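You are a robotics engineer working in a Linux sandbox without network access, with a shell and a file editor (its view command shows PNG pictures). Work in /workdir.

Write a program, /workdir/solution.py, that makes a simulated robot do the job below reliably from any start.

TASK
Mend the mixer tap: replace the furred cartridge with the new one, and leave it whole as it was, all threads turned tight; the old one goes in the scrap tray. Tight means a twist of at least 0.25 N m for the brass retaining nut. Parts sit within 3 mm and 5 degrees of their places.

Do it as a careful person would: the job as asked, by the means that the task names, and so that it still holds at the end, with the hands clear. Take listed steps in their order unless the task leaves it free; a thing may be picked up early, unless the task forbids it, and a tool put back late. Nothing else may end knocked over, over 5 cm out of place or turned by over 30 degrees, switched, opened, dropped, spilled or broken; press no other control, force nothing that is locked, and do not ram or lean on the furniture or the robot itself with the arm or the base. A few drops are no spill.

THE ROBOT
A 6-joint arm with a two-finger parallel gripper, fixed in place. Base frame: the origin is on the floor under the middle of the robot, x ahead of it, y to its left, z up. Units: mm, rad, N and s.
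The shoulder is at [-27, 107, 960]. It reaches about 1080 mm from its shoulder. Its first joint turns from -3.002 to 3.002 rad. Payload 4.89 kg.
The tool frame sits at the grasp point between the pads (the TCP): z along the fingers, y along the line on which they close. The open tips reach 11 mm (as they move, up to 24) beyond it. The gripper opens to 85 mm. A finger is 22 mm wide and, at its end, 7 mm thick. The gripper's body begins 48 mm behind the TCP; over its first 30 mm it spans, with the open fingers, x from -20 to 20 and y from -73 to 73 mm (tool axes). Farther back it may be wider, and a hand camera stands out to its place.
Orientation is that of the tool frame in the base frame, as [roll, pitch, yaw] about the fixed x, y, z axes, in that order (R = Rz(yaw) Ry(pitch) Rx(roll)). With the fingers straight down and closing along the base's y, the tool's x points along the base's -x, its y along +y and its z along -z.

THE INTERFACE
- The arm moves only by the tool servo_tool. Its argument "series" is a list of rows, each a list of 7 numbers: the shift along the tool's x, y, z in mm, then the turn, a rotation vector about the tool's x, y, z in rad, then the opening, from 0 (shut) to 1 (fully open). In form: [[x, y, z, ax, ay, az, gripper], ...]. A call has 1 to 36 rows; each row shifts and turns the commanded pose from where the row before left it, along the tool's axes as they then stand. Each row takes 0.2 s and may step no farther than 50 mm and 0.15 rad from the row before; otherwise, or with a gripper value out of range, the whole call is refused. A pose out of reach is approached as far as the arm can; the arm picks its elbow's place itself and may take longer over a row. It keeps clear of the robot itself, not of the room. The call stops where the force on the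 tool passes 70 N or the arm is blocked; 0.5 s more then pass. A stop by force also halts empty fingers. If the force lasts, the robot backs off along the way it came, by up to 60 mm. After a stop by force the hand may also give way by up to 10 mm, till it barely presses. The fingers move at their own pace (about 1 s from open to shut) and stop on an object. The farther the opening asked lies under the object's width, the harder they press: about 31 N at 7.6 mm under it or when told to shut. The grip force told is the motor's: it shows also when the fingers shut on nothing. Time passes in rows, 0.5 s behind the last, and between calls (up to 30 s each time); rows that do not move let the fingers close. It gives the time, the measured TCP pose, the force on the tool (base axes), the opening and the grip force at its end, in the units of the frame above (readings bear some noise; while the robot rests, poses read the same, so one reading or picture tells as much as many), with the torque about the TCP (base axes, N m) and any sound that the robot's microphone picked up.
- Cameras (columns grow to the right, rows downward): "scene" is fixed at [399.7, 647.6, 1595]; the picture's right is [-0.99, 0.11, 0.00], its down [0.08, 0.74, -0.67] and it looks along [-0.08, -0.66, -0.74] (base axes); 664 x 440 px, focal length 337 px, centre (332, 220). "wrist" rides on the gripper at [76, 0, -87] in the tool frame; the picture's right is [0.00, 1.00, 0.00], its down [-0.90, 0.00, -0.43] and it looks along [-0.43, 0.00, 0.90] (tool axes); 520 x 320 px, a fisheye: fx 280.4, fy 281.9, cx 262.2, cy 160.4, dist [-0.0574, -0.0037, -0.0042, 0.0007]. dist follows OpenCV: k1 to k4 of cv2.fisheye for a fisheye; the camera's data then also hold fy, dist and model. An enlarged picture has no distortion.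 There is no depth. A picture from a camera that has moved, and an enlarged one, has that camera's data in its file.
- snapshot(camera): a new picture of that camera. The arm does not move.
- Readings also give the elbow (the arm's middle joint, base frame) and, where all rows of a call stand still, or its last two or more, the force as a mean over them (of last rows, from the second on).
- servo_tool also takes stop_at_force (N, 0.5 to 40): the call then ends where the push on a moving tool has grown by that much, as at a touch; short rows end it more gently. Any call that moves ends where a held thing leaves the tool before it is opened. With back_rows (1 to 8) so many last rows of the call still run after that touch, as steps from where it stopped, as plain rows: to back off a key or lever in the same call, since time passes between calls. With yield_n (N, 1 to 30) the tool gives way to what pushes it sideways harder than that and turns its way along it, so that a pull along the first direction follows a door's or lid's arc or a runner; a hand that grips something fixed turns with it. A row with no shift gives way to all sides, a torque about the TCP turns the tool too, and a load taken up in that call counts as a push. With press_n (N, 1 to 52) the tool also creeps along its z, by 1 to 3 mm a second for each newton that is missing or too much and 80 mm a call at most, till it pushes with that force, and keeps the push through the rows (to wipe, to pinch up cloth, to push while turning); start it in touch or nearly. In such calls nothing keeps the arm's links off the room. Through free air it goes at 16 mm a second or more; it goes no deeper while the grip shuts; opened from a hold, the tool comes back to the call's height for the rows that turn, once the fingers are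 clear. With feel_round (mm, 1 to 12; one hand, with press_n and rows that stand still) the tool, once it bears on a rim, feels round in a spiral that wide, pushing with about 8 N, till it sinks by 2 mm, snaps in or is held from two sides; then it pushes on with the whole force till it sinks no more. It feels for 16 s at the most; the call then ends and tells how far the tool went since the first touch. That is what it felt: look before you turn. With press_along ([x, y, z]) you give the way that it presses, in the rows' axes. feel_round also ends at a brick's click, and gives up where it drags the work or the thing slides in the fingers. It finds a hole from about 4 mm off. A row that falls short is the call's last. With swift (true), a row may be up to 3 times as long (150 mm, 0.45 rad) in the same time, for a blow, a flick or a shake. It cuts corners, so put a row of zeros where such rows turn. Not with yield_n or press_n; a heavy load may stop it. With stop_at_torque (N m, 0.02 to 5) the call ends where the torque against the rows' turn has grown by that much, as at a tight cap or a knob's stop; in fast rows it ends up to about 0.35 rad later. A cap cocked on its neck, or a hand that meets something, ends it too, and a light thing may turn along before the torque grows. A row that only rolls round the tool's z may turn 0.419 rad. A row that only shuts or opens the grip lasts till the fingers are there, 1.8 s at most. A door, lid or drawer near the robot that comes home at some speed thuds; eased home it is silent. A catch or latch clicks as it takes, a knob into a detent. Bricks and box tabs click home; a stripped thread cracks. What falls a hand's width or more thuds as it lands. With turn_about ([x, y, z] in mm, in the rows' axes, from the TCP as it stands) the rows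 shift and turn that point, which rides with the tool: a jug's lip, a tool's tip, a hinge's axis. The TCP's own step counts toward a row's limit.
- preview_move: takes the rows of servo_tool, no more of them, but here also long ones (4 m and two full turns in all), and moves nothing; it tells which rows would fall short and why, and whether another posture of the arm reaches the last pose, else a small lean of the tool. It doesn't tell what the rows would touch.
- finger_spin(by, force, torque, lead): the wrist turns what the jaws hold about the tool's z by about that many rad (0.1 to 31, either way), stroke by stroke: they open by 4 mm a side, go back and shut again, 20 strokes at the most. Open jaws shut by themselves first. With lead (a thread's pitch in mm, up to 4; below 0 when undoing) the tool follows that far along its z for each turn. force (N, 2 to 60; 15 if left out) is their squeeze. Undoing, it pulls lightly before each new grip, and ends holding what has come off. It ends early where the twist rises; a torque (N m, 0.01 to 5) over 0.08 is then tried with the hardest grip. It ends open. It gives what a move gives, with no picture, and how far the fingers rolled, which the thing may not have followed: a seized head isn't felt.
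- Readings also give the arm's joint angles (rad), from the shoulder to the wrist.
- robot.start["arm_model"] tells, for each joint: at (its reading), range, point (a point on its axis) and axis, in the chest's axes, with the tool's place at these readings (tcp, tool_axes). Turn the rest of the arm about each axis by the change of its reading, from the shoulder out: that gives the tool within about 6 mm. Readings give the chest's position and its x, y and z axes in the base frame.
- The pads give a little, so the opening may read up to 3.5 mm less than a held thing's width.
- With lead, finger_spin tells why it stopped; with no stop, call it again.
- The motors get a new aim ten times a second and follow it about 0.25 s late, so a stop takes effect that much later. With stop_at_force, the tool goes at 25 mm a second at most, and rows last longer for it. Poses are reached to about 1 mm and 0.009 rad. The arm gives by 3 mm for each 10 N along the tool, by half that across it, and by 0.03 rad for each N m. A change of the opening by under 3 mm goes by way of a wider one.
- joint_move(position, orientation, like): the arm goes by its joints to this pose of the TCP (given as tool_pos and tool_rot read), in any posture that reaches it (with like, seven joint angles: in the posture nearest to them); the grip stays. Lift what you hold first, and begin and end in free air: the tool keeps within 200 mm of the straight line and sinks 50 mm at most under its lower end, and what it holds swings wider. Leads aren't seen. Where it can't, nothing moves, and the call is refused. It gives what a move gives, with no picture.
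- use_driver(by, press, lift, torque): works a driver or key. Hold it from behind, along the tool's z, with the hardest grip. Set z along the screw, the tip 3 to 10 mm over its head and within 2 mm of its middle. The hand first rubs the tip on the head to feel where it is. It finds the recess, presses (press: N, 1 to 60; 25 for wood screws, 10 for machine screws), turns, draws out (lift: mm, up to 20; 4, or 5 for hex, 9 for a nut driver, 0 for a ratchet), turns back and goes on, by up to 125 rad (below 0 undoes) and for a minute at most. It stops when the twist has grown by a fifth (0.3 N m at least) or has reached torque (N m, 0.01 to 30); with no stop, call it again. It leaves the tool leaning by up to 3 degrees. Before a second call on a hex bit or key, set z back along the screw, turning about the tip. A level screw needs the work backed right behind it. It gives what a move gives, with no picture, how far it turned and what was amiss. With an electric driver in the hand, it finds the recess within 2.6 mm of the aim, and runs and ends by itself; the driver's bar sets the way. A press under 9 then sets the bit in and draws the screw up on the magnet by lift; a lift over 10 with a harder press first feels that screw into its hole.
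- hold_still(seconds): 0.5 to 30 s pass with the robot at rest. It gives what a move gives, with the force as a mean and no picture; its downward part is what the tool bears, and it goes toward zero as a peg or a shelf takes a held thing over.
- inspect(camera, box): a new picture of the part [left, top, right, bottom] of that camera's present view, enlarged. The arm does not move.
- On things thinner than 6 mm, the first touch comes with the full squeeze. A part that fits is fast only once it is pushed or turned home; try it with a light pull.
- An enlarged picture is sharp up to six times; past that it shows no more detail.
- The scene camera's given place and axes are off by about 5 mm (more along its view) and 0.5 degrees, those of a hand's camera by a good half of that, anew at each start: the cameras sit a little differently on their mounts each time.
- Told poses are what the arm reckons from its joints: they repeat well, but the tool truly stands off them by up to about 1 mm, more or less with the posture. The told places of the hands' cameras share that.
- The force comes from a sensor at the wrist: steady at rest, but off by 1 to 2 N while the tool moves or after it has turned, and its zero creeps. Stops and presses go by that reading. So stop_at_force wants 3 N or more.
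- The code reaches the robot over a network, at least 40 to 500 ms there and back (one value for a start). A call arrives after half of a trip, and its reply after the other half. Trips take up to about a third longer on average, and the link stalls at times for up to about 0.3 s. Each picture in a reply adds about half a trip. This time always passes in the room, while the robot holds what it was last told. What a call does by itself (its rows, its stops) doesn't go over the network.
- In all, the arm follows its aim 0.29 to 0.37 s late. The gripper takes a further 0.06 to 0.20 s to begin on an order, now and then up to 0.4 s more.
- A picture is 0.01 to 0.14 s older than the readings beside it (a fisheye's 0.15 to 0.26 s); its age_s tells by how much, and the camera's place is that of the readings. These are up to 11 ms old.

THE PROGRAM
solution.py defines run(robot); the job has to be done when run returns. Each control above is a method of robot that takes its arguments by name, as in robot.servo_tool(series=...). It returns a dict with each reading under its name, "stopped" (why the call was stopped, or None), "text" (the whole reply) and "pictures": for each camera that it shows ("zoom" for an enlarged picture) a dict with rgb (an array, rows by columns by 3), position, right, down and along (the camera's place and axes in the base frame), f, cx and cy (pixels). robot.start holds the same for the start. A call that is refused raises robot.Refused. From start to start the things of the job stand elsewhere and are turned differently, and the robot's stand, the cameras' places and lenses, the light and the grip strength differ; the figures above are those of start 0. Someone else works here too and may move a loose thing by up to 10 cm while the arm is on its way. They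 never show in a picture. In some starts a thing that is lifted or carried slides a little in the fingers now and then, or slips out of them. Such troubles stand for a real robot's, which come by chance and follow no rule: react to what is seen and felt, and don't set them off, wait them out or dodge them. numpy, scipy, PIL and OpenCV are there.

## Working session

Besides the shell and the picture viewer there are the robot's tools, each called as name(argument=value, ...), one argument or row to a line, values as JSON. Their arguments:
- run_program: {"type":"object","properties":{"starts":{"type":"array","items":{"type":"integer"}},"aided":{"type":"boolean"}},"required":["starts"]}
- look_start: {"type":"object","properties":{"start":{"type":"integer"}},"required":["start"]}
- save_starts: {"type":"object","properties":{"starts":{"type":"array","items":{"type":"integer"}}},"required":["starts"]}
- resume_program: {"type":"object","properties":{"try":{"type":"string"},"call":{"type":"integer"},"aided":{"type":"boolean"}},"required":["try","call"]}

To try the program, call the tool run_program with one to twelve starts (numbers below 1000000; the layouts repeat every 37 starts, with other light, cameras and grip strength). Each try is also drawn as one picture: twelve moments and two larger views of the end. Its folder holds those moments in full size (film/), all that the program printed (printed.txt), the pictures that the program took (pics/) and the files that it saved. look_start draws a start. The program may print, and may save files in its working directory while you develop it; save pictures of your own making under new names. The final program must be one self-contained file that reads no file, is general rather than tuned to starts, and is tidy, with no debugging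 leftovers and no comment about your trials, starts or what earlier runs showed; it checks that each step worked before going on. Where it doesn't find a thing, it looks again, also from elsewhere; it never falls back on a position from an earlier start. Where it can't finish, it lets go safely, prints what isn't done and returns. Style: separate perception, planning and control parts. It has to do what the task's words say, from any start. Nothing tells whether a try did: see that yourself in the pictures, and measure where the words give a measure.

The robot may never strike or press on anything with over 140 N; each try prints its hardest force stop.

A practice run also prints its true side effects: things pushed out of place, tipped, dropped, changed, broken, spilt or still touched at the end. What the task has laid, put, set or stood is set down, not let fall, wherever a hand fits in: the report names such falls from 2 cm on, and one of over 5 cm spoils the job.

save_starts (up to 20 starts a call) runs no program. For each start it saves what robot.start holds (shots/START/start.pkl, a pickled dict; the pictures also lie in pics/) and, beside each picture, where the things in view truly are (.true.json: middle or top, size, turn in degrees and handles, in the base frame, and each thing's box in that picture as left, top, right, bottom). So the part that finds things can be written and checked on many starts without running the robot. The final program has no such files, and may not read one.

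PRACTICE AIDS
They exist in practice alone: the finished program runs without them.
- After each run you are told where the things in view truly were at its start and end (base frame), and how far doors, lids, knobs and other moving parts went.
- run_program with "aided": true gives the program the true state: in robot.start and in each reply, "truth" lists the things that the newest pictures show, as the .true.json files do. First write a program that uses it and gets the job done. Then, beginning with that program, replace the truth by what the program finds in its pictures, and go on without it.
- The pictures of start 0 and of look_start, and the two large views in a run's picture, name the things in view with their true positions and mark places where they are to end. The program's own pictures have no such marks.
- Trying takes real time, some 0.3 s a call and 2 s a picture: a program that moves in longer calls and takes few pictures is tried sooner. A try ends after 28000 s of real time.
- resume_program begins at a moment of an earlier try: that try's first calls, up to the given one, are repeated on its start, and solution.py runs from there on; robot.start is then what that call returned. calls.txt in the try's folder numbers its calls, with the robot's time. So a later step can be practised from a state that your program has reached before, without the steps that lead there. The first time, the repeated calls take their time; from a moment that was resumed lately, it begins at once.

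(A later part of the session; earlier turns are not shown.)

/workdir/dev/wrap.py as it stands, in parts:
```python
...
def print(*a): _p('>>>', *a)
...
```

```bash
cd /workdir; sed -n 1,520p solution.py
```

```text
"""Replace the cartridge of a mixer tap.

The lever, limiter ring, dome, retaining nut and furred cartridge come off in turn; the old cartridge
goes into the scrap tray, and the tap is built up again round the new one.

The file has five parts: geometry, shapes, perception, planning and control, with the job at the end.
Units are mm, rad, N and N m. A pose is a 4 x 4 matrix. A part's frame has its origin in the middle of
its foot, z along its axis and x toward the spout when it is fitted; the tap's frame lies on the board.
"""
import contextlib
import functools
import itertools
from dataclasses import dataclass

import cv2
import numpy as np
from scipy.optimize import least_squares
from scipy.spatial.transform import Rotation


class Setback(Exception):
    """Something went wrong, and the step can be tried again."""


class Blocked(Setback):
    """The arm has met something on its way."""


class Trouble(Exception):
    """The job cannot be finished."""


# ======================================================================================================
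# Geometry
# ======================================================================================================

UP = np.array([0.0, 0.0, 1.0])
DEG = np.pi / 180


def shift(x=0.0, y=0.0, z=0.0):
    pose = np.eye(4)
    pose[:3, 3] = x, y, z
    return pose


def turn(x=0.0, y=0.0, z=0.0):
    """The pose that turns by the rotation vector (x, y, z)."""
    pose = np.eye(4)
    pose[:3, :3] = cv2.Rodrigues(np.array([x, y, z], float))[0]
    return pose


FINGERS_DOWN = turn(x=np.pi)


def inverse(pose):
    back = np.eye(4)
    back[:3, :3] = pose[:3, :3].T
    back[:3, 3] = -pose[:3, :3].T @ pose[:3, 3]
    return back


def apply(pose, points):
    return np.asarray(points, float) @ pose[:3, :3].T + pose[:3, 3]


def place(pose):
    return pose[:3, 3].copy()


def moved_to(pose, point):
    pose = pose.copy()
    pose[:3, 3] = point
    return pose


def at_height(pose, z):
    return moved_to(pose, (pose[0, 3], pose[1, 3], z))


def rotation_vector(pose):
    return Rotation.from_matrix(pose[:3, :3]).as_rotvec()


def blend(pose, other, share):
    change = inverse(pose) @ other
    return pose @ shift(*share * place(change)) @ turn(*share * rotation_vector(change))


def heading(pose):
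    return np.arctan2(pose[1, 0], pose[0, 0])


def lean(pose):
    """The angle between a frame's z axis and straight up."""
    return np.arccos(np.clip(pose[2, 2], -1, 1))


def wrap(angle, period=2 * np.pi):
    return (angle + period / 2) % period - period / 2


def length(vectors):
    return np.linalg.norm(vectors, axis=-1)


def unit(vectors):
    return vectors / (length(vectors)[..., None] + 1e-12)


def leaning(direction):
    """The shortest turn that takes straight up to the given direction."""
    axis = np.cross(UP, direction)
    return turn(*unit(axis) * np.arctan2(length(axis), direction[2]))


def levelled(pose):
    """The same pose with its z axis set straight up by the shortest turn."""
    return moved_to(inverse(leaning(pose[:3, 2])) @ pose, place(pose))


# ======================================================================================================
# Shapes: surface meshes for seeing, simple solids for keeping clear
# ======================================================================================================

SEGMENTS = 48
CREASE = np.cos(20 * DEG)


def loop(radius, z, sides=None, corner=0.0):
    """A level outline: a circle, or a polygon whose flats touch that circle."""
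    angle = np.arange(SEGMENTS) * 2 * np.pi / SEGMENTS
    if sides:
        radius = radius / np.cos(wrap(angle - corner - np.pi / sides, 2 * np.pi / sides))
    return np.c_[radius * np.cos(angle), radius * np.sin(angle), np.full(SEGMENTS, float(z))]


def lathe(*profile):
    return [loop(radius, z) for radius, z in profile]


def block(xs, ys, zs, pose=np.eye(4)):
    outline = np.array([(xs[0], ys[0]), (xs[1], ys[0]), (xs[1], ys[1]), (xs[0], ys[1])], float)
    middle = np.tile(outline.mean(0), (4, 1))
    levels = ((middle, zs[0]), (outline, zs[0]), (outline, zs[1]), (middle, zs[1]))
    return [apply(pose, np.c_[points, np.full(4, z)]) for points, z in levels]


def bar(start, end, half_width, half_height, bevel, pose):
    """A bar with bevelled edges that runs along the x axis of the pose."""
    def section(x, y, z, b):
        outline = ((y, b - z), (y, z - b), (y - b, z), (b - y, z), (-y, z - b), (-y, b - z), (b - y, -z), (y - b, -z))
        return apply(pose, np.c_[np.full(8, x), outline])
    return [section(start, half_width, half_height, bevel), section(end - bevel, half_width, half_height, bevel),
            section(end, half_width - bevel, half_height - bevel, 0.05), section(end, 0, 0, 0)]


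def rounded_outline(half_x, half_y, radius, z):
    points = []
    for quarter, (sx, sy) in enumerate(((1, 1), (-1, 1), (-1, -1), (1, -1))):
        for angle in (quarter + np.linspace(0, 1, 7)) * np.pi / 2:
            points.append((sx * (half_x - radius) + radius * np.cos(angle),
                           sy * (half_y - radius) + radius * np.sin(angle), z))
    return np.array(points)


class Mesh:
    """Surfaces skinned over rows of outlines, each row running from below, round the outside, to above."""

    def __init__(self, *skins):
        self.skins = skins
        ends, sides, triangles = [], [], []
        for skin in skins:
            grid = np.array(skin)
            onward = np.roll(grid, -1, axis=1)
            normals = unit(np.cross(onward[1:] - grid[:-1], grid[1:] - onward[:-1]))
            ends += [np.stack([grid[1:-1], onward[1:-1]], 2), np.stack([grid[:-1], grid[1:]], 2)]
            sides += [np.stack([normals[:-1], normals[1:]], 2), np.stack([normals, np.roll(normals, 1, 1)], 2)]
            triangles += [np.stack([grid[:-1], onward[:-1], onward[1:]], 2),
                          np.stack([grid[:-1], onward[1:], grid[1:]], 2)]
        self.ends, self.sides = (np.concatenate([a.reshape(-1, 2, 3) for a in b]) for b in (ends, sides))
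        self.sharp = (self.sides[:, 0] * self.sides[:, 1]).sum(1) < CREASE
        self.triangles = np.concatenate([a.reshape(-1, 3, 3) for a in triangles])
        self.corners = np.unique(self.triangles.reshape(-1, 3).round(3), axis=0)
        self.middle = (self.corners.min(0) + self.corners.max(0)) / 2
        self.radius = length(self.corners - self.middle).max()

    @classmethod
    def joined(cls, placed):
        return cls(*[apply(pose, skin) for mesh, pose in placed for skin in mesh.skins])

    def hides(self, pose, eye, points):
        """Which of the points this mesh covers, seen from the eye."""
        hidden = np.zeros(len(points), bool)
        rays = points - eye
        near = np.flatnonzero(length(np.cross(unit(rays), apply(pose, self.middle) - eye)) < self.radius)
        if len(near):
            a, b, c = np.moveaxis(apply(pose, self.triangles) - eye, 1, 0)
            normals = np.cross([b, c, a], [c, a, b])
            volumes = (a * normals[0]).sum(1)
            facing = volumes < -1e-3
            normals = (normals[:, facing] / volumes[facing, None]).astype(np.float32)
            for batch in np.array_split(near, len(near) // 300 + 1):
                shares = normals @ rays[batch].T.astype(np.float32)
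                hidden[batch] = ((shares.min(0) > -1e-4) & (shares.sum(0) > 1.006)).any(0)
        return hidden

    def edges(self, pose, eye, spacing=2.5):
        """Points on the creases and contours that the eye sees, their directions and the length of each."""
        facing = ((apply(inverse(pose), eye) - self.ends.mean(1))[:, None] * self.sides).sum(2) > 0
        ends = apply(pose, self.ends[(facing[:, 0] != facing[:, 1]) | (self.sharp & facing.any(1))])
        spans = ends[:, 1] - ends[:, 0]
        counts = np.maximum(1, np.round(length(spans) / spacing)).astype(int)
        owner = np.repeat(np.arange(len(ends)), counts)
        along = np.concatenate([(np.arange(n) + 0.5) / n for n in counts])
        points = ends[owner, 0] + spans[owner] * along[:, None]
        seen = ~self.hides(pose, eye, points)
        return points[seen], unit(spans)[owner][seen], (length(spans) / counts)[owner][seen]

    def lowest(self, pose):
        return apply(pose, self.corners)[:, 2].min()


def box(xs, ys, zs, pose=np.eye(4), rounding=0.0):
    """A solid: its pose, its half sizes, and a radius by which it is widened all round its z axis."""
    bounds = np.array([xs, ys, zs], float)
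    return pose @ shift(*bounds.mean(1)), np.ptp(bounds, axis=1) / 2, rounding


def drum(radius, zs):
    return box((0, 0), (0, 0), zs, rounding=radius)


@dataclass(frozen=True, eq=False)
class Part:
    name: str
    mesh: Mesh
    solids: list
    tint: str        # its telling colour, if it has one
    period: float    # the turn about its axis after which it looks the same
    width: float     # across the sides that the fingers hold
    band: tuple      # from where to where those sides run, over its foot
    tips: float      # the fingertips' height over its foot in the usual grip
    seat: float      # its foot's height over the board when it is fitted
    entry: float     # how far over the seat the close fit begins
    press: float     # the push that sends it home
    snaps: bool      # whether it is heard to go home
    rights: float    # it rocks back onto its foot from this lean
    falls: tuple     # how it can lie other than on its foot

    @property
    def centre(self):
        """The point on its axis midway up the sides that the fingers hold."""
        return np.mean(self.band) * UP

    @property
    def sag(self):
        """The extra clearance that allows for the part sliding down to the fingertips."""
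        return max(0.0, self.band[1] - self.tips - 8)


ON_SIDE, ON_HEAD = turn(x=np.pi / 2), turn(x=np.pi)
HANDLE = shift(z=26.5) @ turn(y=-9 * DEG)
HANDLE_SECTION = 19.6, 5.6
SPOUT = shift(z=65) @ turn(y=-10 * DEG)

LEVER = Part(
    'lever',
    Mesh([loop(0, 26), loop(4.7, 26, 4, np.pi / 4), loop(4.7, 11, 4, np.pi / 4)]
         + lathe((21, 11), (21, 0), (24.5, 0), (24.5, 27), (23.9, 29), (22.7, 31), (21, 33), (0, 33)),
         bar(22, 75.4, *np.divide(HANDLE_SECTION, 2), 2, HANDLE)),
    [drum(24.5, (0, 33)), box((22, 78), (-10, 10), (-4, 3), HANDLE)],
    tint='', period=2 * np.pi, width=49, band=(0, 26), tips=2.5, seat=153, entry=14, press=17, snaps=True,
    rights=30 * DEG,
    falls=(turn(y=11 * DEG) @ ON_SIDE, turn(y=11 * DEG) @ inverse(ON_SIDE), turn(y=-5 * DEG) @ ON_HEAD))
RING = Part(
    'limiter ring',
    Mesh(lathe((9.15, 11), (9.15, 0), (15.8, 0), (15.8, 11), (9.15, 11), (9.15, 10.9))),
    [drum(16, (0, 11))],
    tint='red', period=15 * DEG, width=32, band=(0, 11), tips=2.2, seat=152, entry=8, press=6, snaps=False,
    rights=45 * DEG, falls=(ON_SIDE,))
DOME = Part(
    'dome',
    Mesh(lathe((18.4, 26), (18.5, 25.7), (23, 21), (25, 15), (25, 0), (27.1, 0), (27.1, 17.3), (26.35, 20.5),
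               (24.75, 23.7), (18.4, 26), (18.4, 25.9))),
    [drum(27, (0, 23)), drum(22, (23, 26))],
    tint='', period=0.1 * DEG, width=54, band=(0, 17), tips=3.5, seat=126, entry=19, press=14, snaps=True,
    rights=35 * DEG, falls=(ON_SIDE, turn(x=110 * DEG), ON_HEAD))
NUT = Part(
    'retaining nut',
    Mesh(lathe((12.5, 17.4), (12.5, 12.4), (18.3, 12.4), (18.3, 0))
         + [loop(21.05, 0, 6), loop(21.05, 16.6, 6), loop(20.25, 17.4, 6)] + lathe((12.5, 17.4), (12.5, 17.3))),
    [drum(23, (0, 17.4))],
    tint='brass', period=60 * DEG, width=42, band=(0, 17), tips=2.6, seat=127.6, entry=13, press=4, snaps=False,
    rights=40 * DEG, falls=(ON_SIDE, ON_HEAD))
CARTRIDGE = dict(
    mesh=Mesh(lathe((0, 0), (17.5, 0), (17.5, 42), (12, 42), (12, 54), (9, 54), (9, 62), (0, 62)),
              block((-4.5, 4.5), (-4.5, 4.5), (62, 80)),
              *[block((-2, 2), mark, (42, 42.1))[1:] for mark in ((12.5, 17), (-17, -12.5))]),
    solids=[drum(17.5, (0, 42)), drum(12, (42, 62)), drum(6.5, (62, 80))],
    period=np.pi, width=35, band=(0, 42), tips=31, seat=98, entry=28, press=10, snaps=False,
    rights=0.0, falls=(ON_SIDE, ON_SIDE @ turn(z=np.pi / 4)))
OLD = Part('furred cartridge', tint='', **CARTRIDGE)
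NEW = Part('new cartridge', tint='blue', **CARTRIDGE)

LEVER_DOTS = {'red': (6, -4, 33.5), 'blue': (6, 4, 33.5)}
RING_TEETH = 24
THREAD_PITCH = 1.5
THREAD_TURNS = 3

PLATE = (-55, 85), (-60, 60), (0, 14)
BODY_MESH = Mesh(lathe((0, 14), (31, 14), (31, 21), (27, 21), (27, 126), (21.45, 126), (21.45, 126.1), (19, 126.1),
                       (17.9, 125), (17.9, 98), (0, 98)),
                 block(*PLATE), bar(26, 102.5, 14.9, 6.7, 2.3, SPOUT))
BODY_SOLIDS = [box(*PLATE), drum(31, (14, 21)), drum(27, (21, 126)), box((20, 108), (-16, 16), (-16, 8), SPOUT)]
TAP_TOP = Mesh(lathe((27, 30), (27, 126), (27, 188)), block((22, 78), (-11, 11), (178, 196)))
TAP_HEIGHT = 188

BOARD = (-75, 125), (-260, 260), (-9, 0)
BENCH = (-600, 245), (-668, 668), (-500, -9)   # in the board's frame; it fills an alcove
WALLS = [box(xs, ys, (-500, 1500)) for xs, ys in (((-900, -600), (-900, 900)),
                                                   ((-900, 1200), (668, 1200)), ((-900, 1200), (-1200, -668)))]

TRAY_FLOOR = 4
TRAY_BOTTOM = (-55, 55), (-45, 45), (0, TRAY_FLOOR)
TRAY_MESH = Mesh([rounded_outline(*row) for row in (
    (0, 0, 0, 0), (54, 44, 11, 0), (55, 45, 11, 29.5), (52.5, 42.5, 8.5, 29.5), (50, 40, 8.5, TRAY_FLOOR),
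    (0, 0, 0, TRAY_FLOOR))])
TRAY_SOLIDS = ([box(*TRAY_BOTTOM)]
               + [box((51 * side, 56 * side), (-46, 46), (0, 30)) for side in (1, -1)]
               + [box((-56, 56), (41 * side, 46 * side), (0, 30)) for side in (1, -1)])

LEAFLET = (-60, 0), (-215, 215), (0, 285), turn(y=-19 * DEG)
LEAFLET_MESH = Mesh(block(*LEAFLET))

FULL_OPENING = 85.0


def fingertips(opening):
    """How far the fingertips reach beyond the TCP."""
    return float(np.interp(opening, (0, 30, 45, 60, 72, 85), (24, 23, 21.5, 19, 15.5, 11)))


def hand_boxes(opening):
    """The fingers, their links and the palm, as ranges along the tool's axes."""
    tip, inner = fingertips(opening), opening / 2
    finger = (((-11, 11), (inner, inner + 7), (tip - 6, tip)),
              ((-11, 11), (inner, inner + 14), (tip - 38, tip - 6)),
              ((-15, 15), (inner, inner + 30), (tip - 56, tip - 38)),
              ((-20, 20), (0.75 * inner, 62 + 0.14 * opening), (-90, tip - 56)))
    return ([(xs, sorted(side * y for y in ys), zs) for side in (1, -1) for xs, ys, zs in finger]
            + [((-20, 20), (-30, 30), (-90, -48))])


HAND_FITTINGS = [((62, 99), (-15, 15), (-119, -83)), ((-56, 62), (-20, 20), (-121, -85))]


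# ======================================================================================================
# Perception
# ======================================================================================================

class View:
    """One picture with its camera.

    `mount` corrects the told camera pose, `screens` hide what is behind them, and `cast` is taken off the colours.
    """

    def __init__(self, picture, mount=np.eye(4), screens=(), cast=0.0):
        self.rgb = picture['rgb']
        self.told = shift(*picture['position'])
        axes = np.c_[picture['right'], picture['down'], picture['along']]
        self.told[:3, :3] = Rotation.from_matrix(axes).as_matrix()
        self.focal = np.array([picture['f'], picture.get('fy', picture['f'])], float)
        self.centre = np.array([picture['cx'], picture['cy']], float) - 0.5
        self.fisheye = picture['dist'] if picture.get('model') == 'fisheye' else None
        self.size = np.array(self.rgb.shape[1::-1])
        self.mount = mount
        self.screens = list(screens)
        self.log = np.log(cv2.GaussianBlur(self.rgb.astype(np.float32), (0, 0), 0.8) + 14) - np.float32(cast)

    @property
    def pose(self):
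        return self.told @ self.mount

    @property
    def eye(self):
        return place(self.pose)

    def _bent(self, angle):
        return angle * (1 + sum(k * angle ** (2 * n + 2) for n, k in enumerate(self.fisheye)))

    def project(self, points):
        local = apply(inverse(self.pose), points)
        if self.fisheye is None:
            flat = local[..., :2] / np.maximum(local[..., 2:], 1e-3)
        else:
            angle = np.minimum(np.arctan2(length(local[..., :2]), local[..., 2]), 1.5)
            flat = unit(local[..., :2]) * self._bent(angle)[..., None]
        return flat * self.focal + self.centre

    def rays(self, pixels):
        flat = (np.asarray(pixels, float) - self.centre) / self.focal
        if self.fisheye is not None:
            table = np.linspace(0, 1.5, 300)
            flat = unit(flat) * np.tan(np.interp(length(flat), self._bent(table), table))[..., None]
        return unit(np.concatenate([flat, np.ones_like(flat[..., :1])], -1)) @ self.pose[:3, :3].T

    def on_level(self, pixels, z):
        rays = self.rays(pixels)
        return self.eye + rays * (z - self.eye[2]) / np.minimum(rays[..., 2:], -1e-3)

    def inside(self, pixels, margin=3):
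        return ((pixels >= margin) & (pixels < self.size - 1 - margin)).all(-1)

    def pixels_per_mm(self, point):
        return self.focal[0] / length(point - self.eye)

    def shows(self, points, screens=()):
        seen = self.inside(self.project(points))
        for mesh, pose in [*self.screens, *screens]:
            seen &= ~mesh.hides(pose, self.eye, points)
        return seen


def sample(image, pixels):
    """The image's values at these pixels, whatever the shape of their array."""
    pixels = np.asarray(pixels, np.float32)
    if not pixels.size:
        return np.zeros(pixels.shape[:-1] + image.shape[2:], np.float32)
    grid = pixels.reshape(len(pixels), -1, 2)
    values = cv2.remap(image, grid, None, cv2.INTER_LINEAR, borderMode=cv2.BORDER_REPLICATE)
    return values.reshape(pixels.shape[:-1] + image.shape[2:])


# ---- Fitting a mesh to the edges in pictures

FAINT_EDGE = 0.022
FREE = (15, 15, 15, 0.3, 0.3, 0.3)
UPRIGHT = (15, 15, 15, 0.002, 0.002, 0.3)
SLIDING = (15, 15, 0.3, 0.002, 0.002, 0.3)


@dataclass
class Fit:
    pose: np.ndarray
    quality: float = 0.0   # the share of the expected edges that was found
    weakest: float = 0.0   # the same for the edges of the direction that fares worst
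    seen: float = 0.0      # the length of the expected edges

    @property
    def evidence(self):
        """Millimetres of edge found beyond what clutter would give."""
        return ((self.quality + self.weakest) / 2 - 0.28) * self.seen


class Outline:
    """The edges that a mesh in a pose would show in a view."""

    def __init__(self, view, mesh, pose, screens=(), spacing=2.5):
        points, directions, lengths = mesh.edges(pose, view.eye, spacing)
        seen = view.shows(points, screens)
        points, directions = points[seen], directions[seen]
        self.view = view
        self.local = apply(inverse(pose), points)
        self.scale = view.pixels_per_mm(apply(pose, mesh.middle))
        self.tangents = unit(view.project(points + 0.2 * directions) - view.project(points))
        self.normals = self.tangents[:, ::-1] * (1, -1)
        self.lengths = lengths[seen] * length(np.cross(directions, unit(points - view.eye)))

    def pixels(self, pose):
        return self.view.project(apply(pose, self.local))

    def edge_profile(self, pose, reach):
        """Across each point: offsets in pixels, how clearly an edge runs along there (0 to 1), and its slope."""
        across = np.arange(-reach - 1, reach + 2)
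        patch = sample(self.view.log, self.pixels(pose)[:, None, None]
                       + self.normals[:, None, None] * across[:, None, None]
                       + self.tangents[:, None, None] * np.arange(-3, 4)[:, None])
        slope = (((patch[:, 2:] - patch[:, :-2]).mean(2) / 2) ** 2).sum(-1)
        skew = (((patch[:, 1:-1, 4:] - patch[:, 1:-1, :3]).mean(2) / 4) ** 2).sum(-1)
        return across[1:-1], slope / (slope + 8 * skew + FAINT_EDGE ** 2), np.sqrt(slope)

    def nearest_edges(self, pose, spread):
        """For each point the offset of the likeliest edge, in pixels, and its worth (0 to 1)."""
        spread = max(spread * self.scale, 0.9)
        across, clear, slope = self.edge_profile(pose, int(2.5 * spread) + 2)
        before, here, after = slope[:, :-2], slope[:, 1:-1], slope[:, 2:]
        offsets = across[1:-1] + np.clip((after - before) / (2 * np.maximum(2 * here - before - after, 1e-6)), -1, 1)
        worth = clear[:, 1:-1] * (here >= before) * (here >= after) * np.exp(-0.5 * (offsets / spread) ** 2)
        best = np.arange(len(worth)), worth.argmax(1)
        return offsets[best], worth[best]


def judge(views, mesh, pose, screens=(), spread=0.6):
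    seen = found = weakest = 0.0
    for view in views:
        o = Outline(view, mesh, pose, screens)
        worth = o.nearest_edges(pose, spread)[1]
        expected, met = (o.normals.T * weights @ o.normals for weights in (o.lengths, o.lengths * worth))
        seen += np.trace(expected)
        found += np.trace(met)
        weakest += np.trace(expected) * np.linalg.eigvals(np.linalg.solve(expected + np.eye(2), met)).real.min()
    return Fit(pose, found / max(seen, 40), weakest / max(seen, 40), seen)


def refine(views, mesh, pose, slack=SLIDING, axes=np.eye(4), screens=(), spread=2.0):
    """Draw the mesh onto the nearest edges. `slack` is how far it may shift and turn along the given axes."""
    pivot = moved_to(axes, apply(pose, mesh.middle))
    held = inverse(pivot) @ pose
    slack = np.array(slack, float)
    nudges = np.diag([0.1, 0.1, 0.1, 0.002, 0.002, 0.002])

    def posed(change):
        return pivot @ shift(*change[:3]) @ turn(*change[3:]) @ held

    change = np.zeros(6)
    for width in np.geomspace(spread, 0.4, 4):
        outlines = [Outline(view, mesh, posed(change), screens) for view in views]
        for _ in range(4):
```

```bash
cd /workdir; python -c "
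import random
random.seed(20261223)
L=list(range(37)); random.shuffle(L)
s=[37*random.randrange(3000,27000)+l for l in L]
print(s[:12]); print(s[12:24]); print(s[24:])"; sed -n 520,1000p solution.py
```

```text
[114307, 148640, 667470, 368597, 809128, 546293, 894099, 620289, 468974, 870919, 420090, 237411]
[186473, 137045, 828120, 477984, 216650, 748327, 805773, 255696, 804611, 846884, 264477, 942881]
[646005, 591926, 686514, 787849, 396401, 581768, 581275, 601294, 318677, 454070, 415958, 853252, 696301]
        for _ in range(4):
            stiffness, pull = np.diag(slack ** -2), -change / slack ** 2
            now, nudged = posed(change), [posed(change + nudge) for nudge in nudges]
            for o in outlines:
                offsets, worth = o.nearest_edges(now, width)
                pixels = o.pixels(now)
                rates = np.array([((o.pixels(p) - pixels) * o.normals).sum(1) for p in nudged]).T / np.diag(nudges)
                weights = worth * o.lengths / (4 * (width * o.scale) ** 2)
                stiffness = stiffness + rates.T * weights @ rates
                pull = pull + rates.T * weights @ offsets
            change += np.linalg.solve(stiffness, pull)
    return judge(views, mesh, posed(change), screens)


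class EdgeMap:
    """A small copy of a view that tells, for eight directions, where edges run."""

    def __init__(self, view, point):
        self.shrink = min(1.0, 1.1 / view.pixels_per_mm(point))
        small = cv2.resize(view.log, None, fx=self.shrink, fy=self.shrink, interpolation=cv2.INTER_AREA)
        dx, dy = (cv2.Scharr(small, cv2.CV_32F, *order) / 32 for order in ((1, 0), (0, 1)))
        total = (dx ** 2 + dy ** 2).sum(-1)
        self.layers = []
        for angle in np.arange(8) * np.pi / 8:
            slope = ((dx * float(np.cos(angle)) + dy * float(np.sin(angle))) ** 2).sum(-1)
            clear = slope / (slope + 6 * (total - slope) + (2 * FAINT_EDGE) ** 2)
            self.layers.append(cv2.GaussianBlur(clear, (0, 0), 0.7) - 0.5 * cv2.blur(clear, (13, 13)))

    def best_shift(self, outline, pose, reach):
        """Slide the outline over the picture by up to `reach` mm: the best score and its shift in pixels."""
        span = int(reach * outline.scale * self.shrink) + 1
        layers = [np.pad(layer, span + 1) for layer in self.layers]
        cells = np.round((outline.pixels(pose) + 0.5) * self.shrink - 0.5).astype(int) + 1
        kinds = np.round(np.arctan2(outline.normals[:, 1], outline.normals[:, 0]) * 8 / np.pi).astype(int) % 8
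        score = np.zeros((2 * span + 1,) * 2, np.float32)
        for (x, y), kind, weight in zip(cells, kinds, outline.lengths):
            score += float(weight) * layers[kind][y:y + 2 * span + 1, x:x + 2 * span + 1]
        _, best, _, cell = cv2.minMaxLoc(score)
        return best - 0.12 * outline.lengths.sum(), (np.array(cell) - span) / self.shrink


def search(views, mesh, guesses, reach, slack=SLIDING, axes=np.eye(4), screens=(), keep=4):
    """Slide each guessed pose level by up to `reach` mm, refine the likeliest, and give the fits, best first."""
    view = views[0]
    edges = EdgeMap(view, apply(guesses[0], mesh.middle))
    scored = []
    for pose in guesses:
        score, offset = edges.best_shift(Outline(view, mesh, pose, screens, spacing=3.5), pose, reach)
        middle = apply(pose, mesh.middle)
        scored.append((score, shift(*view.on_level(view.project(middle) + offset, middle[2]) - middle) @ pose))
    scored.sort(key=lambda entry: -entry[0])
    fits = [refine(views, mesh, pose, slack, axes, screens) for _, pose in scored[:keep]]
    return sorted(fits, key=lambda fit: -fit.evidence)


# ---- Colours

TINTS = {'red': ((1, -1, 0), 0.5), 'blue': ((-1, 0, 1), 0.18), 'brass': ((0, 1, -1), 0.52)}
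BOARD_HUE = np.array([-0.03, 0.06, -0.03])


def tint_strength(log, tint):
    return log @ np.array(TINTS[tint][0], np.float32)


def tinted(log, tint):
    return tint_strength(log, tint) > TINTS[tint][1]


def colour_agrees(view, part, pose, screens):
    """Whether the surface of a part in this pose shows the part's colour."""
    radii, heights = (part.width / 2 - 1, part.width / 2 - 3), np.linspace(*part.band, 4)
    points = apply(pose, np.concatenate([loop(r, z)[::3] for r in radii for z in heights]))
    colours = sample(view.log, view.project(points[view.shows(points, screens)]))
    if len(colours) < 10:
        return False
    return tinted(colours, part.tint).mean() > 0.25 if part.tint else tinted(colours, 'blue').mean() < 0.25


def pixel_grid(view):
    return np.dstack(np.meshgrid(*(np.arange(n) for n in view.size)))


def silhouettes(view, placed):
    """A mask of the pixels that these placed meshes cover, roughly."""
    mask = np.zeros(view.rgb.shape[:2], np.uint8)
    for mesh, pose in placed:
        for skin in mesh.skins:
            pixels = view.project(apply(pose, np.concatenate(skin)))
            cv2.fillConvexPoly(mask, cv2.convexHull(pixels.astype(np.int32)), 1)
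    return cv2.dilate(mask, np.ones((7, 7))) > 0


def changed(view, earlier, level):
    """A mask of what differs from an earlier view that was taken from about the same place."""
    before = sample(earlier.log, earlier.project(view.on_level(pixel_grid(view), level)))
    before = before + np.median(view.log - before, axis=(0, 1))
    near = np.ones((3, 3))
    return np.maximum(view.log - cv2.dilate(before, near), cv2.erode(before, near) - view.log).max(-1) > 0.13


def patches(views, masks, level):
    """Where the masks' patches lie on a level; those that are large and that several views agree on come first."""
    found = []
    for view, mask in zip(views, masks):
        mask = cv2.morphologyEx(mask.astype(np.uint8), cv2.MORPH_CLOSE, np.ones((5, 5)))
        _, _, stats, centres = cv2.connectedComponentsWithStats(mask)
        found += [(view.on_level(centre, level), np.sqrt(area))
                  for centre, area in zip(centres[1:], stats[1:, cv2.CC_STAT_AREA]) if area >= 12]
    while found:
        points, weights = (np.array(column) for column in zip(*found))
        near = length(points[:, None] - points) < 35
        group = near[np.argmax(near @ weights)]
        yield np.average(points[group], axis=0, weights=weights[group])
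        found = list(itertools.compress(found, ~group))


# ---- The board, the leaflet and the tray

def plan_grid(frame, xs, ys, cell):
    x, y = np.meshgrid(np.arange(*xs, cell), np.arange(*ys, cell))
    return apply(frame, np.dstack([x, y, np.zeros_like(x)]))


def from_above(views, points, measure, screens=()):
    """The sum over the views of a colour measure at a grid of points."""
    return sum(view.shows(points.reshape(-1, 3), screens).reshape(points.shape[:2])
               * measure(sample(view.log, view.project(points))) for view in views).astype(np.float32)


def best_match(plan, pattern, radius, cell, angles):
    """Where, and turned how, a pattern (a function of x and y) matches a plan view best: score, cell and angle."""
    steps = np.arange(-(radius // cell), radius // cell + 1) * cell
    x, y = np.meshgrid(steps, steps)
    matches = []
    for angle in angles:
        kernel = pattern(x * np.cos(angle) + y * np.sin(angle), y * np.cos(angle) - x * np.sin(angle))
        scores = cv2.filter2D(plan, -1, kernel / np.abs(kernel).sum(), borderType=cv2.BORDER_CONSTANT)
        _, score, _, (column, row) = cv2.minMaxLoc(scores)
        matches.append((score, (row, column), angle))
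    return max(matches)


def find_board(views, levels):
    """The likeliest pose of the green board on the wood, as the frame of a tap whose spout faces the robot."""
    half_x, half_y = np.ptp(BOARD[0]) / 2, np.ptp(BOARD[1]) / 2

    def pattern(x, y):
        outside = np.maximum(abs(x) - half_x, abs(y) - half_y)
        return np.clip(-outside / 5, -1, 1) * (outside < 40) * ((abs(y) > PLATE[1][1]) | (outside > -20))

    def green(log):
        return np.clip(log[..., 1] - np.maximum(log[..., 0], log[..., 2] - 0.1), -0.15, 0.15)

    matches = []
    for level in levels:
        points = plan_grid(shift(z=level), (100, 1300), (-1000, 1000), 10)
        score, cell, angle = best_match(from_above(views, points, green), pattern, 340, 10, np.arange(0, 180, 3) * DEG)
        matches.append((score, tuple(points[cell]), angle))
    _, middle, angle = max(matches)
    to_robot = np.arctan2(-middle[1], -middle[0])
    return shift(*middle) @ turn(z=to_robot + wrap(angle - to_robot, np.pi)) @ shift(x=-np.mean(BOARD[0]))


def colour_cast(view, board):
    """By how much the light and the camera tint the board."""
    points = plan_grid(board, *BOARD[:2], 10).reshape(-1, 3)
    colours = sample(view.log, view.project(points[view.shows(points)]))
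    return np.median(colours - colours.mean(1, keepdims=True), axis=0) - BOARD_HUE


def find_leaflet(views, board, screens):
    """The pose of the front foot of the pale leaflet that stands behind the board, or None."""
    def pattern(x, y):
        return np.clip(-x / 4, -1, 1) * (abs(x) < 28) * (abs(y) < LEAFLET[1][1])

    table = board @ shift(z=BOARD[2][0])
    beside = apply(table, [(x, y, 0) for x in range(-70, 120, 10) for y in (-300, 290)])
    wood = np.median([tint_strength(sample(view.log, view.project(beside)), 'blue') for view in views])
    points = plan_grid(table, (-420, BOARD[0][0] - 8), (-600, 600), 4)
    pale = wood + 0.2
    plan = from_above(views, points, lambda log: np.clip((tint_strength(log, 'blue') - pale) * 10, -1, 1), screens)
    score, cell, angle = best_match(plan, pattern, 220, 4, np.arange(-40, 41) * DEG)
    return moved_to(board @ turn(z=angle), points[cell]) if score > 0.5 else None


def find_tray(views, level, screens):
    masks = [tinted(view.log, 'red') for view in views]
    for point in itertools.islice(patches(views, masks, level + TRAY_MESH.middle[2]), 3):
        poses = [shift(*point[:2], level) @ turn(z=angle) for angle in np.arange(0, 180, 5) * DEG]
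        clearest = sorted(views, key=lambda view: -view.shows(apply(poses[0], TRAY_MESH.corners), screens).mean()
                          * view.pixels_per_mm(point))
        fit = search(clearest, TRAY_MESH, poses, 40, screens=screens)[0]
        if fit.quality > 0.4 and fit.seen > 250:
            return levelled(at_height(fit.pose, level))
    return None


# ---- Fine marks

def find_dots(view, lever, reach):
    """The pixels of the lever's red and blue dots, sought within `reach` mm of where they are expected."""
    cell = 0.2
    steps = np.arange(-20, 21) * cell
    radius = np.hypot(*np.meshgrid(steps, steps))
    dot, rim = radius < 2, (radius > 2.9) & (radius < 4)
    grids, plans, scores = [], [], []
    for tint, spot in LEVER_DOTS.items():
        grids.append(plan_grid(lever @ shift(*spot), (-reach - 4, reach + 4), (-reach - 4, reach + 4), cell))
        plans.append(tint_strength(sample(view.log, view.project(grids[-1])), tint))
        scores.append(cv2.filter2D(plans[-1], -1, dot / dot.sum() - rim / rim.sum())[20:-20, 20:-20])
    _, score, _, (column, row) = cv2.minMaxLoc(np.minimum(*scores))
    if score < 0.12:
        return None
    window = np.s_[row:row + 41, column:column + 41]
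    middles = []
    for grid, plan in zip(grids, plans):
        halfway = (np.median(plan[window][dot]) + np.median(plan[window][rim])) / 2
        middles.append(grid[window][(plan[window] > halfway) & (radius < 3.4)].mean(0))
    return view.project(middles)


def solve_mount(sightings, lever):
    """From views of the lever's dots: how the hand camera sits on its mount, the lever's pose, and the misfits."""
    def poses(x):
        return shift(*x[:3]) @ turn(*x[3:6] / 1000), lever @ shift(*x[6:9]) @ turn(z=x[9] / 100)

    def misfits(x):
        mount, pose = poses(x)
        dots = apply(pose, list(LEVER_DOTS.values()))
        for view, _ in sightings:
            view.mount = mount
        return np.array([(view.project(dots) - pixels) / view.pixels_per_mm(dots[0]) for view, pixels in sightings])

    usual = np.array([3, 3, 3, 6, 6, 6, 30, 30, 30, 5])
    x = least_squares(lambda x: np.r_[misfits(x).ravel() / 0.2, x / usual], np.zeros(10), loss='soft_l1').x
    return *poses(x), length(misfits(x)).max(1)


def align_teeth(view, pose):
    """The ring's pose, turned about its axis so that a tooth lies on its x axis."""
    angles = np.arange(720) * np.pi / 360
    rim = np.array([np.c_[r * np.cos(angles), r * np.sin(angles), np.full(720, RING.band[1])] for r in (15.4, 15.8)])
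    redness = tint_strength(sample(view.log, view.project(apply(pose, rim))), 'red').mean(0)
    return pose @ turn(z=np.angle(redness @ np.exp(1j * RING_TEETH * angles)) / RING_TEETH)


def align_marks(view, part, pose):
    """A cartridge's pose, turned by a quarter if that brings its y axis onto the dark marks on its shoulder."""
    def darkness(option):
        contrasts = [0.1]
        for side in (90, 270):
            points = np.array([apply(option @ turn(z=(side + aside) * DEG), [(r, 0, 42.2) for r in (13.5, 15, 16.3)])
                               for aside in (0, -17, 17)])
            seen = view.shows(points.reshape(-1, 3), [(part.mesh, option)]).reshape(3, 3).all(0)
            if seen.any():
                mark, *beside = sample(view.log, view.project(points[:, seen]))[..., 2].mean(1)
                contrasts.append(min(beside) - mark)
        return max(contrasts)

    return max((pose, pose @ turn(z=np.pi / 2)), key=darkness)


# ---- The tap and its parts

GOOD_FIT = 0.58
SEATED = (2, 2, 4, 0.05, 0.05, 0.2)
IN_FINGERS = (8, 1, 8, 0.02, 0.3, 0.3)


def convincing(part, fit):
    """The ring's teeth blur its outline, so less is asked of it."""
    return fit.quality > (0.7 if part is RING else 1) * GOOD_FIT


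def on_axis(part, pose):
    """Whether a part with this pose in the tap's frame has at least entered its close fit."""
    return length(place(pose)[:2]) < 2.4 and lean(pose) < 4 * DEG and -3 < pose[2, 3] - part.seat < part.entry


def well_seated(part, pose):
    """Whether a part with this pose in the tap's frame is in its place."""
    twist = 0 if part in (DOME, NUT) else abs(wrap(heading(pose), part.period))
    return length(place(pose) - part.seat * UP) < 2.4 and lean(pose) < 3.5 * DEG and twist < 3.5 * DEG


def spun(pose, period, step=7.5 * DEG):
    """The pose turned about its own axis through one period, the small turns first."""
    return [pose @ turn(z=angle) for angle in sorted(wrap(np.arange(0, period - 1e-6, step), period), key=abs)]


def rocked(mesh, pose, angles):
    """The pose leant by these angles in eight directions about the mesh's middle."""
    middle = shift(*apply(pose, mesh.middle))
    return [middle @ turn(angle * np.cos(way), angle * np.sin(way)) @ inverse(middle) @ pose
            for angle in angles for way in np.arange(8) * np.pi / 4]


def resting(mesh, attitude, point):
    """The pose in which a mesh with this attitude rests on a level surface, its middle over the point."""
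    attitude = moved_to(attitude, (0, 0, 0))
    return moved_to(attitude, point - np.r_[apply(attitude, mesh.middle)[:2], mesh.lowest(attitude)])


def ways_to_tumble(part, middle, count=100):
    """Poses with this middle, their axes spread evenly over all directions."""
    axes = [turn(z=n * 137.5 * DEG) @ turn(y=np.arccos(1 - (2 * n + 1) / count)) for n in range(count)]
    step = 20 * DEG if part in (NUT, LEVER) else part.period
    return [shift(*middle) @ pose @ shift(*-part.mesh.middle)
            for axis in axes for pose in spun(axis, part.period, step)]


def ways_to_lie(part, point):
    attitudes = spun(np.eye(4), part.period)
    for fall in part.falls:
        attitudes += [spin @ fall for spin in spun(np.eye(4), part.period if fall is ON_HEAD else 2 * np.pi)]
    return [resting(part.mesh, attitude, point) for attitude in attitudes]


def ways_to_perch(part, seat):
    return [shift(z=above) @ pose for upright in spun(seat, part.period, 15 * DEG)
            for pose in [upright, *rocked(part.mesh, upright, (16 * DEG, 32 * DEG))]
            for above in range(0, int(TAP_HEIGHT - part.seat), 9)]


def best_of(view, part, fits, screens):
    fits = [fit for fit in fits if colour_agrees(view, part, fit.pose, screens)]
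    if not fits:
        return Fit(np.eye(4))
    best = max(fits, key=lambda fit: fit.evidence)
    if part is RING:
        best.pose = align_teeth(view, best.pose)
    elif part in (OLD, NEW):
        best.pose = align_marks(view, part, best.pose)
    return best


def steadied(view, part, fit, believed):
    """Keep what a picture cannot tell: the turn by whole periods, and the distance of a part that has not moved."""
    middle = apply(fit.pose, part.mesh.middle)
    sight, offset = unit(middle - view.eye), apply(believed, part.mesh.middle) - middle
    farther = offset @ sight
    if abs(farther) < (16 if part is RING else 3) and length(offset - farther * sight) < 1.3:
        fit.pose = shift(*farther * sight) @ fit.pose
    angle = heading(inverse(fit.pose) @ believed)
    fit.pose = fit.pose @ turn(z=angle - wrap(angle, part.period))
    return fit


def fit_standing(view, part, pose, screens):
    """A part that stands about where it is believed to. The nut and the dome look much the same on their heads."""
    ways_up = [pose, pose @ shift(z=2 * part.mesh.middle[2]) @ ON_HEAD] if part in (NUT, DOME) else [pose]
    fits = [fit for way_up in ways_up
            for fit in search([view], part.mesh, spun(way_up, part.period)[:5], 12, screens=screens, keep=2)]
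    return steadied(view, part, best_of(view, part, fits, screens), pose)


def fit_anyhow(views, part, rough_fits, screens):
    """Settle between rough fits with a second view; the part may lie the other way round or lean on something."""
    def best():
        return max(fits, key=lambda fit: fit.evidence).pose

    def refined(poses, spread):
        return [refine(views, part.mesh, pose, FREE, screens=screens, spread=spread) for pose in poses]

    fits = refined([fit.pose for fit in rough_fits], 3)
    fits += refined([best() @ shift(z=sum(part.band)) @ ON_HEAD], 3)
    for angles in ((12 * DEG, 24 * DEG), (6 * DEG,)):
        sight = unit(views[0].eye - apply(best(), part.mesh.middle))
        guesses = [shift(*sight * nearer) @ pose for pose in [best(), *rocked(part.mesh, best(), angles)]
                   for nearer in (-6, 0, 6)]
        guesses.sort(key=lambda pose: -judge(views, part.mesh, pose, screens, spread=1.5).evidence)
        fits += refined(guesses[:3], 2)
    return best_of(views[0], part, fits, screens)


def recognise(views, part, rough_fits, screens):
    """The pose of a part in any attitude, or None. The more attitudes are tried, the more is asked of the fit."""
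    fit = fit_anyhow(views, part, rough_fits, screens)
    if fit.quality > 0.3 and fit.weakest < 0.55:
        guesses = ways_to_tumble(part, apply(fit.pose, part.mesh.middle))
        rough_fits = search(views, part.mesh, guesses, 40, FREE, screens=screens, keep=8)
        tumbled = fit_anyhow(views, part, rough_fits[:4], screens)
        if tumbled.weakest > 0.6:
            return tumbled.pose
    return fit.pose if fit.quality > 0.53 and fit.weakest > 0.4 else None


def fit_held(view, part, tool, in_hand, screens):
    """A part between the fingers, which may have slid or swung there."""
    grip = tool @ shift(z=fingertips(part.width) - 5)
    guesses = [grip @ shift(z=slide) @ turn(y=swing * DEG) @ inverse(grip) @ pose
               for pose in spun(tool @ in_hand, part.period)[:5]
               for swing in (0, 7, -7, 15, -15) for slide in np.arange(-4, part.sag + 10, 4)]
    fits = search([view], part.mesh, guesses, 10, IN_FINGERS, tool, screens)
    fit = steadied(view, part, best_of(view, part, fits, screens), tool @ in_hand)
    angle = heading(inverse(fit.pose) @ tool @ in_hand)
    if abs(angle) < 4 * DEG:
        fit.pose = fit.pose @ turn(z=angle / 2)
    return fit


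def fit_on_tap(view, part, seat, screens):
    """A part that sits on its seat or is stuck above it."""
    guesses = [pose @ shift(z=above) for pose in spun(seat, part.period)[:8]
               for above in np.arange(0, part.entry + 4, 3)]
    fits = search([view], part.mesh, guesses, 2, SEATED, screens=screens)
    return steadied(view, part, best_of(view, part, fits, screens), seat)


def fit_tap(views, mesh, pose, reach, turns=(0,), heights=(0,), slack=SLIDING, screens=()):
    guesses = [pose @ shift(z=z) @ turn(z=angle * DEG) for angle in turns for z in heights]
    return search(views, mesh, guesses, reach, slack, screens=screens, keep=2)[0]


# ======================================================================================================
# Planning
# ======================================================================================================

class World:
    """Where everything is believed to be."""

    def __init__(self):
        self.board = self.tap = self.tray = self.leaflet = None
        self.fitted = {part: shift(z=part.seat) for part in (OLD, NUT, DOME, RING, LEVER)}   # in the tap's frame
        self.loose = {}
        self.held = self.in_hand = None
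        self.bumps = []    # where something unknown was met while putting a part down
        self.misses = []   # tool poses that are not to be tried again until a part has been picked up

    @property
    def level(self):
        return self.board[2, 3]

    def seat(self, part):
        return self.tap @ shift(z=part.seat)

    def enter(self, part, pose):
        """Note where a part has been seen."""
        self.forget(part)
        local = inverse(self.tap) @ pose
        if on_axis(part, local):
            height = local[2, 3] if local[2, 3] > part.seat + 2.4 else part.seat
            self.fitted[part] = shift(z=height) @ turn(z=heading(local))
        else:
            self.loose[part] = pose

    def forget(self, part):
        self.fitted.pop(part, None)
        self.loose.pop(part, None)

    def tap_mesh(self, without=None):
        return Mesh.joined([(BODY_MESH, np.eye(4))]
                           + [(part.mesh, pose) for part, pose in self.fitted.items() if part is not without])

    def parts(self, without=None):
        poses = {**{part: self.tap @ pose for part, pose in self.fitted.items()}, **self.loose}
        return [(part, pose) for part, pose in poses.items() if part is not without]

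    def meshes(self, without=None):
        fixed = ((BODY_MESH, self.tap), (TRAY_MESH, self.tray), (LEAFLET_MESH, self.leaflet))
        return ([(mesh, pose) for mesh, pose in fixed if pose is not None]
                + [(part.mesh, pose) for part, pose in self.parts(without)])

    def things(self, without=None):
        groups = [(BODY_SOLIDS, self.tap), (TRAY_SOLIDS, self.tray), ([box(*LEAFLET)], self.leaflet),
                  (WALLS, self.board), *(([drum(30, (0, 40))], bump) for bump in self.bumps)]
        return Obstacles(groups + [(part.solids, pose) for part, pose in self.parts(without)])

    def ground(self):
        return Obstacles([([box(*BOARD), box(*BENCH)], self.board)])

    def on_bench(self, point):
        x, y, _ = apply(inverse(self.board), point)
        return BENCH[0][0] < x < BENCH[0][1] + 10 and abs(y) < BENCH[1][1]

    def surface_under(self, point):
        """The point, dropped onto the tap's plate, the tray's floor, the board or the table."""
        for frame, (xs, ys, zs) in ((self.tap, PLATE), (self.tray, TRAY_BOTTOM), (self.board, BOARD)):
            if frame is not None:
                x, y, _ = apply(inverse(frame), point)
```

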